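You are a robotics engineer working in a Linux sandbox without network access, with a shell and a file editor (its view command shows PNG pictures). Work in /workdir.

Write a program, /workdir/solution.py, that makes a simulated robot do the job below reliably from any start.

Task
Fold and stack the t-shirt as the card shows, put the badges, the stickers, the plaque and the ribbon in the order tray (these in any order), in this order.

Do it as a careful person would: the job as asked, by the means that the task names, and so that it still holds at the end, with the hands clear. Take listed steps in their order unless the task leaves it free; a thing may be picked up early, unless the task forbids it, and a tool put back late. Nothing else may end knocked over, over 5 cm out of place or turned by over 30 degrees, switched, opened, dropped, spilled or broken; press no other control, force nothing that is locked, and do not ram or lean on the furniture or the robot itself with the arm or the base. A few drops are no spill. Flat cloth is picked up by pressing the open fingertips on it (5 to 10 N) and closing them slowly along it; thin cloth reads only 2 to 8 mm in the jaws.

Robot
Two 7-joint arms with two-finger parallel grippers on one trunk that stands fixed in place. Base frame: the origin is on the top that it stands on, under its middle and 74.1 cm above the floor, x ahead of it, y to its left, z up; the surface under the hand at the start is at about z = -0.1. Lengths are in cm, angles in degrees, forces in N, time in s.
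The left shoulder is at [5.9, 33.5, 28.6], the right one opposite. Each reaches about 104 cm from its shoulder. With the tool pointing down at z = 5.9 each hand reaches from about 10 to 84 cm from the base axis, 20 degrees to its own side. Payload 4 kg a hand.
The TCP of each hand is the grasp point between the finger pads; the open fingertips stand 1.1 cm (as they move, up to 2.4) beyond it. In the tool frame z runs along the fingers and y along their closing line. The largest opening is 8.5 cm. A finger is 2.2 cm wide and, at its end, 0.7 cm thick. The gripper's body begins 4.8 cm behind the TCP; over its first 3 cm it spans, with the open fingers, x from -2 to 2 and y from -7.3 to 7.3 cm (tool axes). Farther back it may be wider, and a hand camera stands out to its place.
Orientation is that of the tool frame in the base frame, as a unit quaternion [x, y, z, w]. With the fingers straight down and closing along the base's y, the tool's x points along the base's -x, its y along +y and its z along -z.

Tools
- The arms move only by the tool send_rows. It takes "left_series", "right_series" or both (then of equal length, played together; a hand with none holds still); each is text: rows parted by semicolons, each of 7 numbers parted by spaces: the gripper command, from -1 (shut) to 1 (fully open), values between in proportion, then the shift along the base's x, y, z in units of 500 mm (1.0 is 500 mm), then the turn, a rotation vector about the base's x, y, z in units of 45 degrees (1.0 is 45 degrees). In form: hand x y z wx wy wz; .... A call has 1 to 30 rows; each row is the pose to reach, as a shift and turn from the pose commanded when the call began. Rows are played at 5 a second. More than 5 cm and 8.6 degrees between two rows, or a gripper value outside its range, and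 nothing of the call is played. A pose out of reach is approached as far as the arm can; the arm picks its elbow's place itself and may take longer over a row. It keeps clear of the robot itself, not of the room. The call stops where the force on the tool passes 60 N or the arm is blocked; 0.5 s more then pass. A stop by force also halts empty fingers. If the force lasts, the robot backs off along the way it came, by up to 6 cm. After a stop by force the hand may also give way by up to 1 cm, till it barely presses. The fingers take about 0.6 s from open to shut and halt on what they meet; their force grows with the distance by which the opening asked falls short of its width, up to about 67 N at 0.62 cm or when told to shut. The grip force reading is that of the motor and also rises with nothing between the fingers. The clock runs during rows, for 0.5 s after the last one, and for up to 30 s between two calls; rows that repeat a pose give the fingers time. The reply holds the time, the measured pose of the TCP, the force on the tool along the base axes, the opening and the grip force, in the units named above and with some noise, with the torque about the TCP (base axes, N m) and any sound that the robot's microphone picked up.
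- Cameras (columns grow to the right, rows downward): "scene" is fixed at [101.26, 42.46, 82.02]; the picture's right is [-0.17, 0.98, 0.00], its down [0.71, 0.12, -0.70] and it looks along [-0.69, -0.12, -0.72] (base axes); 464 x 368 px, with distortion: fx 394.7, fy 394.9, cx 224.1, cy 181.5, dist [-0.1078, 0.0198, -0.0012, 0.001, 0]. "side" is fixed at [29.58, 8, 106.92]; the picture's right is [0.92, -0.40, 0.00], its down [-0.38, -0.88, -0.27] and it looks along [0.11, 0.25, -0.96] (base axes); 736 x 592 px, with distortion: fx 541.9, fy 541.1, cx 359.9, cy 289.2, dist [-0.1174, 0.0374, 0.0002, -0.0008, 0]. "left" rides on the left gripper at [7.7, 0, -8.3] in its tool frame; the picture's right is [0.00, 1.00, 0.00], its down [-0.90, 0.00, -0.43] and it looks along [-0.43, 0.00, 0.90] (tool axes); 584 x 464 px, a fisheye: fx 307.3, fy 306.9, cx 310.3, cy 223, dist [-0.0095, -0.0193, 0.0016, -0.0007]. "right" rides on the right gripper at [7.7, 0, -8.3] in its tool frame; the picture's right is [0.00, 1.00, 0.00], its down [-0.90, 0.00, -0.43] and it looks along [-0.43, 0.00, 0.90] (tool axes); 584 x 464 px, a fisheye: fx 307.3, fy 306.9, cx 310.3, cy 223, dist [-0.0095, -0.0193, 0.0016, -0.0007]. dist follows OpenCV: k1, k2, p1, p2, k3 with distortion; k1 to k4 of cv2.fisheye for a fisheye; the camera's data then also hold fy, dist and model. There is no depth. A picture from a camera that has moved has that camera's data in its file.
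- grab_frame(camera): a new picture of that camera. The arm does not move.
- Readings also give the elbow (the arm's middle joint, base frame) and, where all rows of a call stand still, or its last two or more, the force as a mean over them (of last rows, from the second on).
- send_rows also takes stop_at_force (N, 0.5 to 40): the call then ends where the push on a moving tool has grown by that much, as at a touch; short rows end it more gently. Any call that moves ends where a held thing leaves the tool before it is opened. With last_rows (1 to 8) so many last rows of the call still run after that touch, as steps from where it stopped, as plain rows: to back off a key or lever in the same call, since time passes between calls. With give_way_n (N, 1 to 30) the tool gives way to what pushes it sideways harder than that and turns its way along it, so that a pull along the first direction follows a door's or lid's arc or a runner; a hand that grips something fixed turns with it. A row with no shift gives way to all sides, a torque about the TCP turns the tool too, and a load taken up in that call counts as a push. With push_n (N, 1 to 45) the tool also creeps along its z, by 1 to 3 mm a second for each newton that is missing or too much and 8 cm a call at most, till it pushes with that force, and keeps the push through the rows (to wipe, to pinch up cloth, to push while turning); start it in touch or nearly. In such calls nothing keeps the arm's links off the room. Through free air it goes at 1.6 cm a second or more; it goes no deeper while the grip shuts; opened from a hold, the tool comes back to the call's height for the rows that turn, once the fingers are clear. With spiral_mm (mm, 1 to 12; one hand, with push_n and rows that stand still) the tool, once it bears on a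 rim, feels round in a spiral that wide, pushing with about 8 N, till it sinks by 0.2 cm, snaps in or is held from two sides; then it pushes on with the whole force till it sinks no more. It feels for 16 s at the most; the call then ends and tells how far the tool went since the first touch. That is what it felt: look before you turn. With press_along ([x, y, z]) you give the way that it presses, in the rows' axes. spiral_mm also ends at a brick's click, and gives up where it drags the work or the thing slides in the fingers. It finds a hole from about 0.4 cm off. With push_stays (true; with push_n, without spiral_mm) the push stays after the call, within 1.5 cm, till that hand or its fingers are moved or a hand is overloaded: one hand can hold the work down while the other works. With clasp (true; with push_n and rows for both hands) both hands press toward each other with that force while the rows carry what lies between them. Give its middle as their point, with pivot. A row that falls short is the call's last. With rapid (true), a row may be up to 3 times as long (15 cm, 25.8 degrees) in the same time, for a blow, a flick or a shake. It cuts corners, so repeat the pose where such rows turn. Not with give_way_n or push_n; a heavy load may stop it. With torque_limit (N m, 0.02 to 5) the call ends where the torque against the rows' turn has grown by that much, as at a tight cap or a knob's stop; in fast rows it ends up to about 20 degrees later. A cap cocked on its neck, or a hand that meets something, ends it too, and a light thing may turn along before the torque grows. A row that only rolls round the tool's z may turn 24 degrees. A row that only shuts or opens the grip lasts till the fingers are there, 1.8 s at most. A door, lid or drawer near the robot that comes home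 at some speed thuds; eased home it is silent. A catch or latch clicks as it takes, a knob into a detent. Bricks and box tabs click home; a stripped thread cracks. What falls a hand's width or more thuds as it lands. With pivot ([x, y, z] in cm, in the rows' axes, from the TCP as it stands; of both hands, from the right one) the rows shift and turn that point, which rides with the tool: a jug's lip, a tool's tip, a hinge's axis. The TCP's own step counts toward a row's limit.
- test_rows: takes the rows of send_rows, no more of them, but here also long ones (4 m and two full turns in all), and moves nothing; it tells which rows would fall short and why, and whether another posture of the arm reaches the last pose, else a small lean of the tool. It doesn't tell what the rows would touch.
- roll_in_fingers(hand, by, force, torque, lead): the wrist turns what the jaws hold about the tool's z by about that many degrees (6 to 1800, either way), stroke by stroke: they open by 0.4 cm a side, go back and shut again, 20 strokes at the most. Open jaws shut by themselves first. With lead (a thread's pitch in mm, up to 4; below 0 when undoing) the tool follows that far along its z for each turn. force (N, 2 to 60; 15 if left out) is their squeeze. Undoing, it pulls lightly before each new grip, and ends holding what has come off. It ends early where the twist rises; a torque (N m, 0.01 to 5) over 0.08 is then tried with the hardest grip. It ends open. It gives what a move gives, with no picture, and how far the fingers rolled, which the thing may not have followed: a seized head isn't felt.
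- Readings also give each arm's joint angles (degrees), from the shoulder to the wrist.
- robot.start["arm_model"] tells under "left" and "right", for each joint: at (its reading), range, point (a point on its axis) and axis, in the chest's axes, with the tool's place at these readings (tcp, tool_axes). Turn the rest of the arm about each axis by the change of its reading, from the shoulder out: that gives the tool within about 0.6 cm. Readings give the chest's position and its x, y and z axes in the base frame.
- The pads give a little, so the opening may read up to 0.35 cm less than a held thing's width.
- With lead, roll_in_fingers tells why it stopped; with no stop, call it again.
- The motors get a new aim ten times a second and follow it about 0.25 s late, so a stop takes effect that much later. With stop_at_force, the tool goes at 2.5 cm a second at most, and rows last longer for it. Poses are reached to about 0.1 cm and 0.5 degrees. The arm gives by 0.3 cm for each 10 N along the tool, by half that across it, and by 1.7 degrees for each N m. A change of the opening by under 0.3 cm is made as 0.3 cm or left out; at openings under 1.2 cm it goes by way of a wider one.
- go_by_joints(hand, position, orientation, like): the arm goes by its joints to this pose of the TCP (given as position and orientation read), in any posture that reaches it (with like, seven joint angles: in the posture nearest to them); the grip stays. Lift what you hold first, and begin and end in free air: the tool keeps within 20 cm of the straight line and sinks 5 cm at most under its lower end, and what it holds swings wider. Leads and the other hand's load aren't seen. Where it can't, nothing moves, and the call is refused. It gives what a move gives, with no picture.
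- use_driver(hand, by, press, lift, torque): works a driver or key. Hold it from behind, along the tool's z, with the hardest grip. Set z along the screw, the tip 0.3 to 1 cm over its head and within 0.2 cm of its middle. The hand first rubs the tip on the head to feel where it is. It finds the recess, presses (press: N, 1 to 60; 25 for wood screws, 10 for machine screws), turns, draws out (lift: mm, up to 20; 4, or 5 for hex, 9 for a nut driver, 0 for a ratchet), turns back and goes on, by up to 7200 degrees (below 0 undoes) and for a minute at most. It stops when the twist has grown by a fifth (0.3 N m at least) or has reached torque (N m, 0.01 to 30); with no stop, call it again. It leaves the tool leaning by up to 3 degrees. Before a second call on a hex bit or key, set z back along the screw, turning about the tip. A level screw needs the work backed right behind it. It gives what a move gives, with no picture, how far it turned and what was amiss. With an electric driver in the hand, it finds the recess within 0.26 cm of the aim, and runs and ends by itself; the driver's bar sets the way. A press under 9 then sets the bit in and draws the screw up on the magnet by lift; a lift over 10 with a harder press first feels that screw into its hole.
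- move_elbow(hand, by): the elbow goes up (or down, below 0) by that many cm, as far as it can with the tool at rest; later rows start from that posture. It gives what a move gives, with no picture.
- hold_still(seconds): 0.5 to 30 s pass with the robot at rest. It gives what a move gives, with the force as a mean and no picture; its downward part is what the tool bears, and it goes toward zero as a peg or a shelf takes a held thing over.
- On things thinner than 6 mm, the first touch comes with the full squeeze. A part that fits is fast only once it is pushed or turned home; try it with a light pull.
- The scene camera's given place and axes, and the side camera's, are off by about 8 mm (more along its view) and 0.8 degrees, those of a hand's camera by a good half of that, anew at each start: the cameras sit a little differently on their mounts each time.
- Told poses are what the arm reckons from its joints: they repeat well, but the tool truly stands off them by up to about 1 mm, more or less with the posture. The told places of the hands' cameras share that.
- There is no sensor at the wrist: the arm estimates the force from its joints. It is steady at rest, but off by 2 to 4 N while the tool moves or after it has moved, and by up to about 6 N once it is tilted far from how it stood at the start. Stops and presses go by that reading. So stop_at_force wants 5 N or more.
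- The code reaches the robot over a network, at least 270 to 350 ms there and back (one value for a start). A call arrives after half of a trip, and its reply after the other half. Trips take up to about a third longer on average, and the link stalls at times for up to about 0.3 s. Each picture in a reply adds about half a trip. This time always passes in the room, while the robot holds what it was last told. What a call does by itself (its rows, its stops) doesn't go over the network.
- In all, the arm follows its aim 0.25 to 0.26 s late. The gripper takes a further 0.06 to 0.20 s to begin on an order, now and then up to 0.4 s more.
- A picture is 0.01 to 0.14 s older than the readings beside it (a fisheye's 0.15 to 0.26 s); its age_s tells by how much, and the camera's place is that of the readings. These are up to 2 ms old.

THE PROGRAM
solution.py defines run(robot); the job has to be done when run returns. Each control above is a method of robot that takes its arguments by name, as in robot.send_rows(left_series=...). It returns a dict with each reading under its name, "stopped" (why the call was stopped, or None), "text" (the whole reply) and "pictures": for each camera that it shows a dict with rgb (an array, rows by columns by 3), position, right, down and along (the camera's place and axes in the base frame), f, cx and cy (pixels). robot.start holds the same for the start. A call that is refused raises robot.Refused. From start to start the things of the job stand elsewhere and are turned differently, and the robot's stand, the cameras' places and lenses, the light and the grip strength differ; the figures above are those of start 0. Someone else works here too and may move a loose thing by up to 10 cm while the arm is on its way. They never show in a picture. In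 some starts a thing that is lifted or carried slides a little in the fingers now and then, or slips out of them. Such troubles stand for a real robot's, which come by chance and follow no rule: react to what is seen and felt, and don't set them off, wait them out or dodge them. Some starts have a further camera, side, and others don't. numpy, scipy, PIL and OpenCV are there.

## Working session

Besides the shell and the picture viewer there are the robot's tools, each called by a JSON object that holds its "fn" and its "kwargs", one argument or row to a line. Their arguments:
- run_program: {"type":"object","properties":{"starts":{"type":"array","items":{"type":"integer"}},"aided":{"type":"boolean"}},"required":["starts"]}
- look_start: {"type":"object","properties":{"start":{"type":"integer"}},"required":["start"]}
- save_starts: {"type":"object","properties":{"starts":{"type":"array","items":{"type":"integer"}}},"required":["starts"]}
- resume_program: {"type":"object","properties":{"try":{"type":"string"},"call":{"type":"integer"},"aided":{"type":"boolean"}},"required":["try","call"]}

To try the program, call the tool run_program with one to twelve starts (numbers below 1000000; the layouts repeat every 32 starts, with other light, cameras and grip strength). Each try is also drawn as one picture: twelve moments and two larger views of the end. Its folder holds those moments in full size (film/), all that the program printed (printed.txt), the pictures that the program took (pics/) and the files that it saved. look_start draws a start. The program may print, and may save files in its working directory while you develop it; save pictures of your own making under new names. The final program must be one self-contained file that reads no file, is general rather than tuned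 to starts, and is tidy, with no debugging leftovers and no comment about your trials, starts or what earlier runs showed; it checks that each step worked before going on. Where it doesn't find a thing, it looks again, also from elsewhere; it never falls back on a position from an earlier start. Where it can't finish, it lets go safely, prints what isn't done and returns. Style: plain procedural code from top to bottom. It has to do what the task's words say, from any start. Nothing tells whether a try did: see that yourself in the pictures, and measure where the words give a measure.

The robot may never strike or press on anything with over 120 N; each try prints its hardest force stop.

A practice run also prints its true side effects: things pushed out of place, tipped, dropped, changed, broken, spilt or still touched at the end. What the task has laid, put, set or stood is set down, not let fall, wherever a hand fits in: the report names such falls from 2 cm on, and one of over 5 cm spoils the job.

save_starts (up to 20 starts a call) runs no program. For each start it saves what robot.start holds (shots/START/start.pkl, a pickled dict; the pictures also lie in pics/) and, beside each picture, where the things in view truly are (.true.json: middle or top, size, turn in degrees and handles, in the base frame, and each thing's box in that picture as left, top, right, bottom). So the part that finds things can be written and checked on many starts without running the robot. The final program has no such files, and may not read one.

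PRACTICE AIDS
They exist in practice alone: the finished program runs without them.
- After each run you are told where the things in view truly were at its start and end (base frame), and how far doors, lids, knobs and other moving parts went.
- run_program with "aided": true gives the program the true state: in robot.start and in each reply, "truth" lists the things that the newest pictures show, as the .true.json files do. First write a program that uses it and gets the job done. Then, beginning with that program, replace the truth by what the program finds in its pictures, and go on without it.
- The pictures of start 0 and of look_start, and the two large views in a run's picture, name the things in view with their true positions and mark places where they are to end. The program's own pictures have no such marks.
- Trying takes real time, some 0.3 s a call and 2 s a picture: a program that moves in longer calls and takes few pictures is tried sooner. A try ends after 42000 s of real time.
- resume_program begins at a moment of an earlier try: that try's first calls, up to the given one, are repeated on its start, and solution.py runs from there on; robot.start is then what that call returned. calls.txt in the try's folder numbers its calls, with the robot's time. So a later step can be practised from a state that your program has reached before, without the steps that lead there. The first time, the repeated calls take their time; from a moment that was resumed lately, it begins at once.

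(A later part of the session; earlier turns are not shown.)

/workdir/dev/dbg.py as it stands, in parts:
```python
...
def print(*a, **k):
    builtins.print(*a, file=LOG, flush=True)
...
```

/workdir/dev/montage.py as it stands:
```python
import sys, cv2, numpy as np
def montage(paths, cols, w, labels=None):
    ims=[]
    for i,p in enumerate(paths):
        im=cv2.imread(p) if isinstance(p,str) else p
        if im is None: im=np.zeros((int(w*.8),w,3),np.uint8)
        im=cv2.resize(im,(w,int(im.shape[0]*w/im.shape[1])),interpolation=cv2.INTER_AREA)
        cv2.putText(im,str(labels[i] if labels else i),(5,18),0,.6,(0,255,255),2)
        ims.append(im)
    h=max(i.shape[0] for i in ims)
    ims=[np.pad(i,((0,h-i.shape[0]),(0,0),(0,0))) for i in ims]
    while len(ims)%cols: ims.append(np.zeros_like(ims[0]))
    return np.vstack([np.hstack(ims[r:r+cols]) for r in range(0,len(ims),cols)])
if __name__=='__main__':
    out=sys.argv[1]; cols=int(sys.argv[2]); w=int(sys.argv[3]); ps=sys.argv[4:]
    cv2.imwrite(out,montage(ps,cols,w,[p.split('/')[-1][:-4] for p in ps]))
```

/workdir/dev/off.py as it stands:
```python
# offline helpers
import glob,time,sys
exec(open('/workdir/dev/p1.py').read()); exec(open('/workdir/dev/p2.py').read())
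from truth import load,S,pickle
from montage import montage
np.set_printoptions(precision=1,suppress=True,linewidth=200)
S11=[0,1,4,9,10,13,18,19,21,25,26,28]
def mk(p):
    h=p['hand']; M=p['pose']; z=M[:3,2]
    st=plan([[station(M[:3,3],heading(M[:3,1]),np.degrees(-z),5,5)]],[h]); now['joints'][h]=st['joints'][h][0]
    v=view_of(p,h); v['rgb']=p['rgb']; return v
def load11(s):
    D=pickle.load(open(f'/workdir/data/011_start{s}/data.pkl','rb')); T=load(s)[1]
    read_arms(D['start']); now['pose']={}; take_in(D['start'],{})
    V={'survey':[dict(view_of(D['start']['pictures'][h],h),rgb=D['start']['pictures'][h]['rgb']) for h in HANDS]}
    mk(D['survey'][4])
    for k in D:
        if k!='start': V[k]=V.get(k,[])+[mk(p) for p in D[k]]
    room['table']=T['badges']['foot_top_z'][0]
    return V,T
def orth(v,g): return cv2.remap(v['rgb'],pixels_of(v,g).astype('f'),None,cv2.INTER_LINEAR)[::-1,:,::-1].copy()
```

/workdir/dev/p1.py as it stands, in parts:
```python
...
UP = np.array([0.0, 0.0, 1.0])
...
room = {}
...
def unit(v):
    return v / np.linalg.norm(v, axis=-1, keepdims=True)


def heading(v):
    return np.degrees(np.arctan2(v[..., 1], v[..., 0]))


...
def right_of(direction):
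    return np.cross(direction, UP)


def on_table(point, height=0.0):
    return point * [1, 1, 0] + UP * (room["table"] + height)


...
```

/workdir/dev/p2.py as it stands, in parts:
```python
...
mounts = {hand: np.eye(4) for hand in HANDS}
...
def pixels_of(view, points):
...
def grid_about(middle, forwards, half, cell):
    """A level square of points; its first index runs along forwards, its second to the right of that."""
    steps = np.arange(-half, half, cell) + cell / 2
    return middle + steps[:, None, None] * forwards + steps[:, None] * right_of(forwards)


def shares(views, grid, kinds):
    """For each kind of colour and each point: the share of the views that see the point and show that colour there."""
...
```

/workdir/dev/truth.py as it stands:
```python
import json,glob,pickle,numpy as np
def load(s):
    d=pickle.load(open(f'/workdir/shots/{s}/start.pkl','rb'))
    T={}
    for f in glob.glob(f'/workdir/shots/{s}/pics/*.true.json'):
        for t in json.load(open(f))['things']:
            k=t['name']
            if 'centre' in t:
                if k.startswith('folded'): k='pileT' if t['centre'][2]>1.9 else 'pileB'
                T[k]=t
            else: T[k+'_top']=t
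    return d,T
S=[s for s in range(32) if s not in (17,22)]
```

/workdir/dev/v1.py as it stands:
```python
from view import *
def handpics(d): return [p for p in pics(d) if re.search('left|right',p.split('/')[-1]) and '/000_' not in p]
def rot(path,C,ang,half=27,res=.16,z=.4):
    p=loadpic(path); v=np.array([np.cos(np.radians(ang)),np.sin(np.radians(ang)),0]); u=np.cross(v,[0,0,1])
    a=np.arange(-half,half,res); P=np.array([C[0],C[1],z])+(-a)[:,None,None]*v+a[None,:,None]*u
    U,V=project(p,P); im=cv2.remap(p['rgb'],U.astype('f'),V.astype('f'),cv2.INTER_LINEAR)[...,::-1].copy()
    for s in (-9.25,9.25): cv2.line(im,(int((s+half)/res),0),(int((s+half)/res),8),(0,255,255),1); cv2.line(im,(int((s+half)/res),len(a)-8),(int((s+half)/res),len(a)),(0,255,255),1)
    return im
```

```bash
cd /workdir/dev; cat > t6.py <<'EOF'
exec(open('off.py').read())
C=pickle.load(open('/tmp/C.pkl','rb')); ims=[]
for s,(V,T,P,M,z) in C.items():
    mounts.update(M)
    P=P[(P[:,2]>3)&(P[:,2]<45)&(np.linalg.norm(P[:,:2],axis=1)<130)]
    tri=P[np.random.default_rng(0).integers(len(P),size=(3,400))]
    N=unit(np.cross(tri[1]-tri[0],tri[2]-tri[0])+1e-9)
    on=(np.abs(P@N.T-(N*tri[0]).sum(1))<.6)&(np.abs(N[:,2])<.6)
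    Q=P[on[:,on.sum(0).argmax()]]
    Q=Q[cKDTree(Q).query(Q,6)[0][:,-1]<4]
    c=Q.mean(0); n=np.linalg.svd(Q-c,full_matrices=False)[2][2]; n*=-np.sign(n[:2]@c[:2]); u=unit(np.cross(UP,n)); w=np.cross(n,u)
    foot=c-w*c[2]/w[2]; a=(Q-foot)@u; b=(Q-foot)@w; foot+=u*(a.min()+a.max())/2; a=(Q-foot)@u
    print(s,len(Q),foot,'n %.1f lean %.2f'%(heading(-n),n[2]),'w %.1f h %.1f'%(np.ptp(a),b.max()))
    g=foot+np.arange(-6,40,.15)[:,None,None]*w+np.arange(-30,30,.15)[:,None]*u
    st=np.array([np.where(cv2.remap(v['clear'],pixels_of(v,g).astype('f'),None,0)[::-1,:,None]>0,orth(v,g),np.nan) for v in V['survey']])
    im=np.nan_to_num(np.nanmedian(st,0)).astype('uint8')
    for x,y in zip(a,b): cv2.circle(im,(int((x+30)/.15),int((40-y)/.15)),1,(0,0,255),-1)
    ims.append(im)
cv2.imwrite('a.png',montage(ims,4,400,S11))
EOF
python3 t6.py 2>/dev/null
```

```text
0 316 [10.9 48.6  0. ] n 130.6 lean 0.37 w 26.7 h 25.9
1 946 [49.5 -1.2  0. ] n 51.0 lean 0.38 w 40.7 h 30.9
4 497 [45.  9.  0.] n 50.3 lean 0.38 w 33.5 h 18.4
9 851 [50.5  1.9  0. ] n 42.9 lean 0.37 w 40.7 h 18.4
10 652 [ 59.4 -10.9   0. ] n 38.9 lean 0.37 w 41.3 h 18.6
13 1065 [50.8  4.2  0. ] n 41.5 lean 0.38 w 40.9 h 26.8
18 785 [ 55.2 -36.6   0. ] n -4.3 lean 0.37 w 39.9 h 30.8
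19 980 [60.9 -7.3  0. ] n 44.3 lean 0.38 w 40.5 h 24.3
21 731 [57.6 -3.7  0. ] n 51.9 lean 0.37 w 40.4 h 26.3
25 490 [ 55.5 -24.7   0. ] n 2.3 lean 0.37 w 40.4 h 30.2
26 270 [ 9.2 48.1  0. ] n 139.7 lean 0.37 w 22.4 h 23.2
28 1110 [46.8  0.1  0. ] n 41.7 lean 0.37 w 38.7 h 28.5
```

View /workdir/dev/a.png

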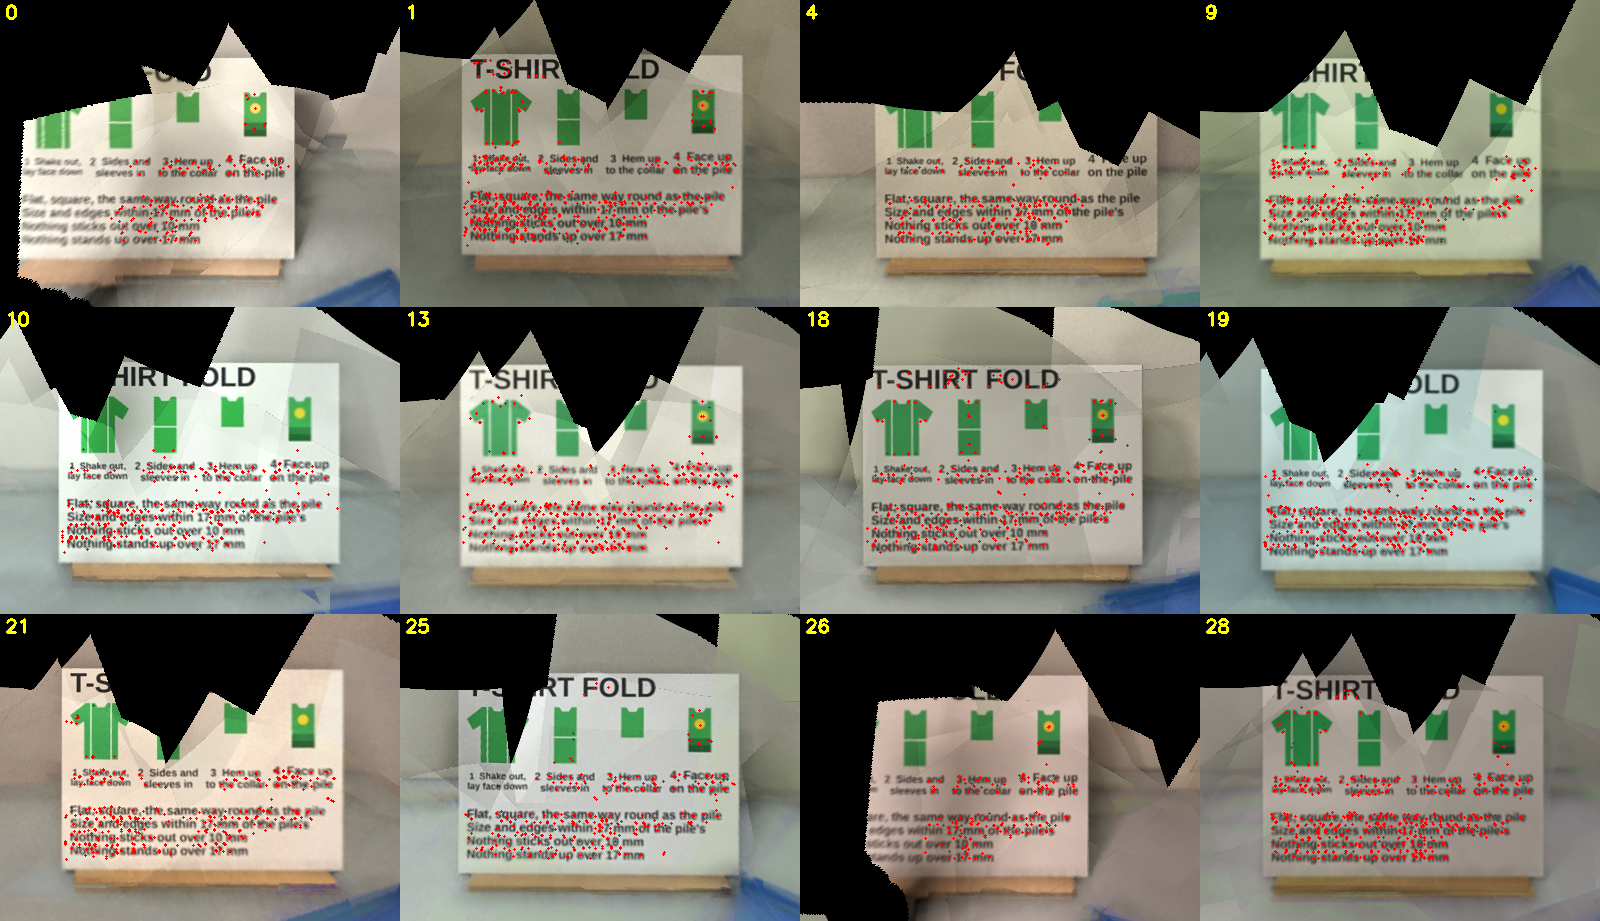

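```bash
cd /workdir/dev; cat > t7.py <<'EOF'
exec(open('off.py').read())
C=pickle.load(open('/tmp/C.pkl','rb')); ims=[]
for s,(V,T,P,M,z) in C.items():
    mounts.update(M); room['table']=z; t=T['green t-shirt']; A,B=np.array(t['own_corners'][2:]); c=np.array(t['centre'])
    f=unit((A-B)*[1,1,0]); m=on_table((A+B)/2,.3); g=grid_about(m,f,14,.1)
    vs=V['survey']
    sh=shares(vs,g,['cloth'])[0]
    im=orth((V.get('heap') or V['survey'][2:3])[0],g)
    cs=cv2.findContours(np.uint8(sh[::-1]>.75),0,1)[0]; cv2.drawContours(im,cs,-1,(255,255,255),1)
    pt=lambda p:(int(((p-m)@right_of(f)+14)*10),int((14-(p-m)@f)*10))
    for p in (A,B,c): cv2.circle(im,pt(p),3,(0,0,255),-1)
    for p,e in ((A,2.5),(B,2)): d=unit((c-p)*[1,1,0]); cv2.line(im,pt(p+d*e),pt(p+d*(e-4)),(0,255,255),1)
    k=max(cs,key=len)[:,0]; D=np.linalg.norm(k[:,None]-k,axis=-1); i,j=np.unravel_index(D.argmax(),D.shape); cv2.line(im,k[i].tolist(),k[j].tolist(),(255,0,0),1)
    ims.append(im)
cv2.imwrite('a.png',montage(ims,6,280,S11))
EOF
python3 t7.py; cat > t8.py <<'EOF'
from v1 import *
from montage import montage
ims=[]
for s in (11,107,203,299):
    h=handpics(f'/workdir/data/009_start{s}')
    ims+=[rot(h[0],(33,4),180,30,.2)]+[rot(p,(38,19),126,30,.2) for p in h[1:5]]
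cv2.imwrite('b.png',montage(ims,5,300))
EOF
python3 t8.py
```

```text
(no output)
```

View /workdir/dev/a.png

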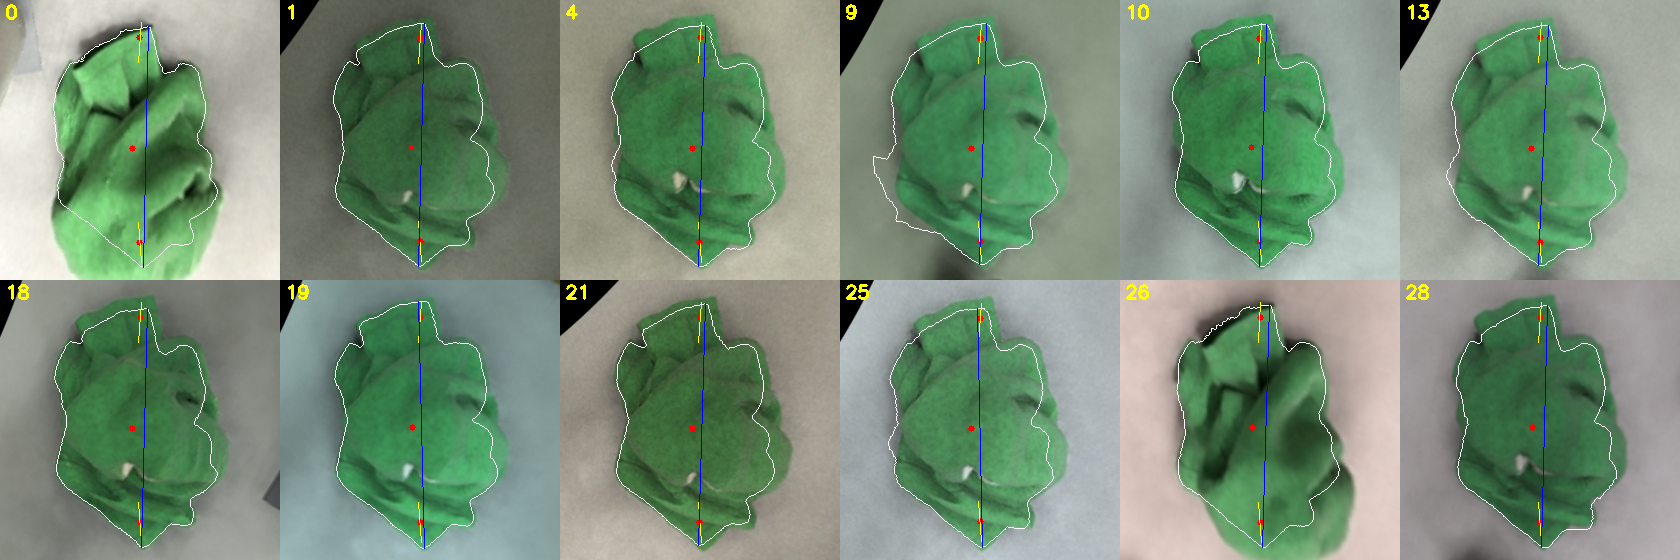

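View /workdir/dev/b.png

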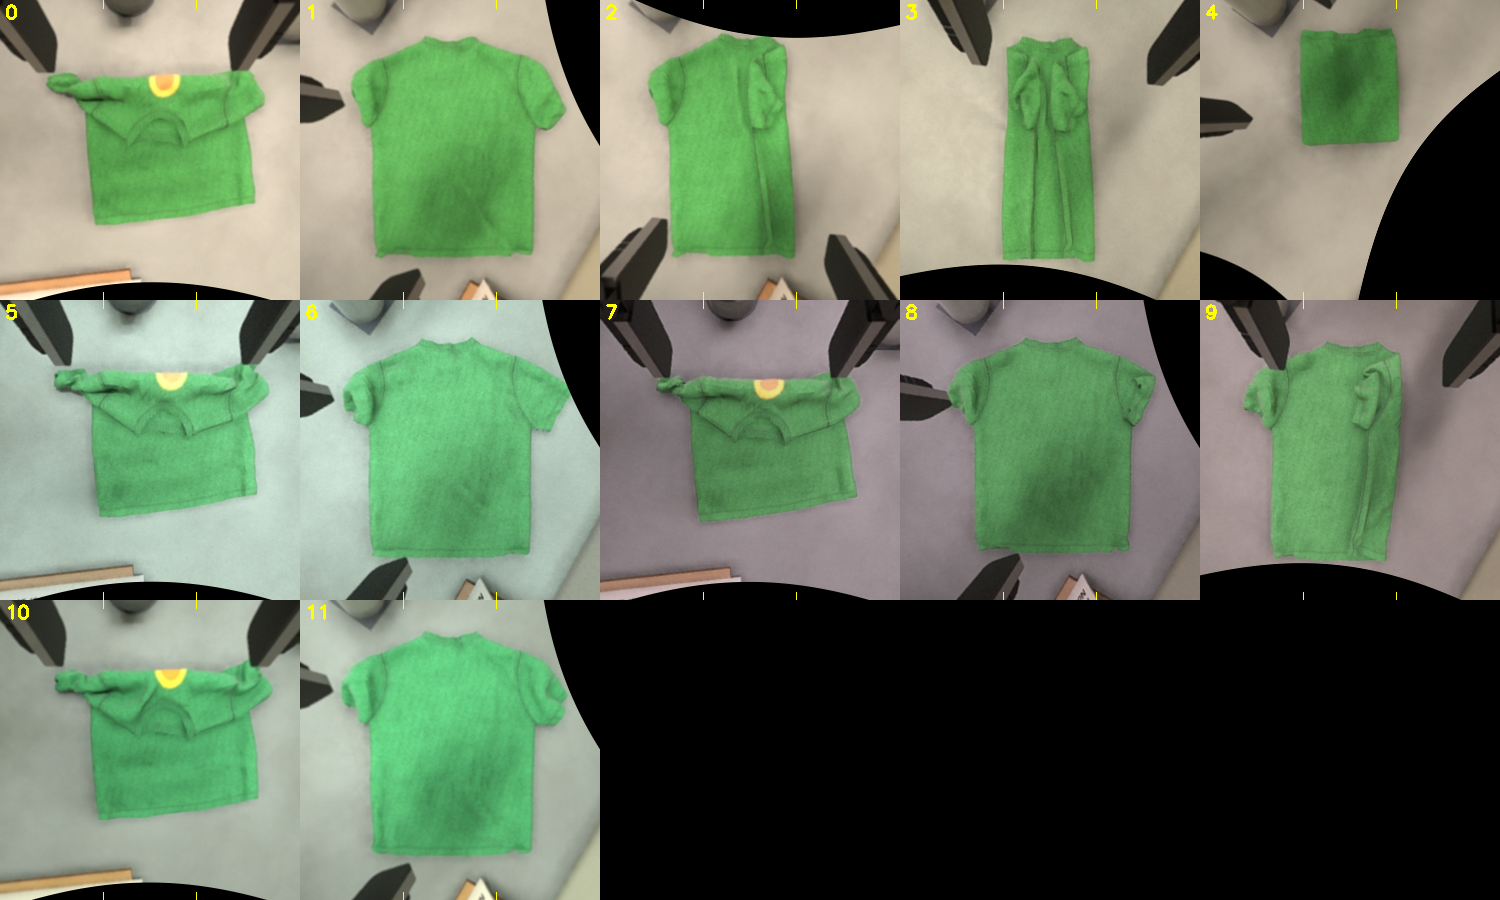

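```bash
cd /workdir; tail -n 14 data/009_start11/log.txt | cut -c1-200; grep -n "stop_at_force" -A3 dev/old/*.py | head -40; grep -h -i "touch" runs/00[45]*/printed.txt runs/00[45]*/log.txt 2>/dev/null | head; cd dev; cat > t9.py <<'EOF'
exec(open('off.py').read())
C=pickle.load(open('/tmp/C.pkl','rb')); ims=[]
for s,(V,T,P,M,z) in C.items():
    if 'pile' not in V: continue
    mounts.update(M); room['table']=z; t=T['pileT']; c=np.array(t['corners']); m=on_table(np.array(t['centre']),3)
    L=[np.linalg.norm(c[i]-c[(i+1)%4]) for i in range(4)]; i=int(np.argmin(L)); f=unit(m-on_table((c[i]+c[(i+1)%4])/2,3))
    g=grid_about(m,f,14,.1); sh=shares(V['pile'],g,['cloth'])[0]; im=orth(V['pile'][0],g)
    k=max(cv2.findContours(np.uint8(sh[::-1]>.45),0,1)[0],key=len); r=cv2.minAreaRect(k); cv2.drawContours(im,[cv2.boxPoints(r).astype('i')],-1,(255,255,255),1)
    pt=lambda p:(int(((p-m)@right_of(f)+14)*10),int((14-(p-m)@f)*10))
    for p in list(c)+[t['centre']]: cv2.circle(im,pt(np.array(p)),3,(0,0,255),-1)
    print(s,np.array(r[1])/10,round(r[2],1),heading(f).round(1)); ims.append(im)
cv2.imwrite('a.png',montage(ims,5,280))
EOF
python3 t9.py
```

```text
transfer (np.float64(0.20071373456790126), array([[ 27.1,  33.5,   0. , 396. ,   4.4,  -6.1],
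       [ 30.6,  28.7,  12. , 396. ,   0. ,   0. ],
       [ 32.9,  25.4,  26. , 296.6,   6.7,   3.4],
       [ 23.9,  -8.1,  26. , 197.2,   0. ,   0. ],
       [  2.9, -52.2,  25. ,  97.9,   4.1, -29.7],
       [  2.9, -52.2,  21.5,  97.9,   4.1, -29.7],
       [ 14.8, -50.6,  13.5,  97.9,   7.4,   1. ],
       [ 19.8, -49.9,   6.5,  97.9,  -6.2,  44.6],
       [ 20.8, -49.7,   5.2,  97.9,  -6.2,  44.6]]))
[820s t=114.9] taken l: [ 35.   56.   30.  180.4 -24.8  -0.2] Fz-0.7 w4.97 g0 r: [ 27.   33.5   2.1 396.2   4.5  -6. ] Fz-1.0 w0.49 g12 
    elbows [array([ 3.9, -2.8, -0.4]), array([ 9.3, -2.2, -3.3])]
[864s t=119.0] hung l: [ 35.   56.   30.  180.4 -24.8  -0.2] Fz-0.9 w4.97 g0 r: [ 33.   25.5  26.1 296.5   6.6   3.3] Fz-1.8 w0.45 g23 
    [[36.2, 27.0, 23.0], [36.0, 27.6, 22.0], [31.5, 31.3, 15.0], [34.4, 23.6, 13.2]] neck [32.9, 25.7, 25.8] open 0.13 top 28.6
[908s t=124.3] TROUBLE an arm fell short of its goal l: [ 35.   56.   30.  180.4 -24.8  -0.2] Fz-0.6 w4.97 g0 r: [ 15.  -27.   25.6 154.5   1.8 -12.8] Fz-0.8 w0.38 g23 
dev/old/e1.py:10:    r = go(right=([c[0], c[1], 6], down(0), 6), step=2, stop_at_force=8); show('down')
dev/old/e1.py-11-    r = go(right=(None, None, 0), hold=3); show('shut')
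dev/old/e1.py-12-    r = go(right=([c[0]+3, c[1], 55], down(0), 0), hold=3); show('up')
dev/old/e1.py-13-    for cam in ('scene','side'): grab(cam); show(cam)
--
dev/old/p1_motion.py:198:        if reply["stopped"] and "stop_at_force" in options:
dev/old/p1_motion.py-199-            break
dev/old/p1_motion.py-200-        if reply["stopped"]:
dev/old/p1_motion.py-201-            raise Trouble(reply["stopped"])
1 [18.3 21.8] 1.3 53.9
4 [18.2 22.1] 0.0 53.6
9 [18.3 21.7] 2.1 46.2
10 [18.3 21.9] 1.1 39.1
13 [18.2 21.8] 1.6 47.0
18 [22.2 18.4] 90.0 -0.3
19 [22.1 18.3] 90.0 46.1
21 [18.1 21.8] 1.4 54.1
25 [22.1 18.1] 90.0 4.3
28 [18.4 21.9] 1.8 48.2
```

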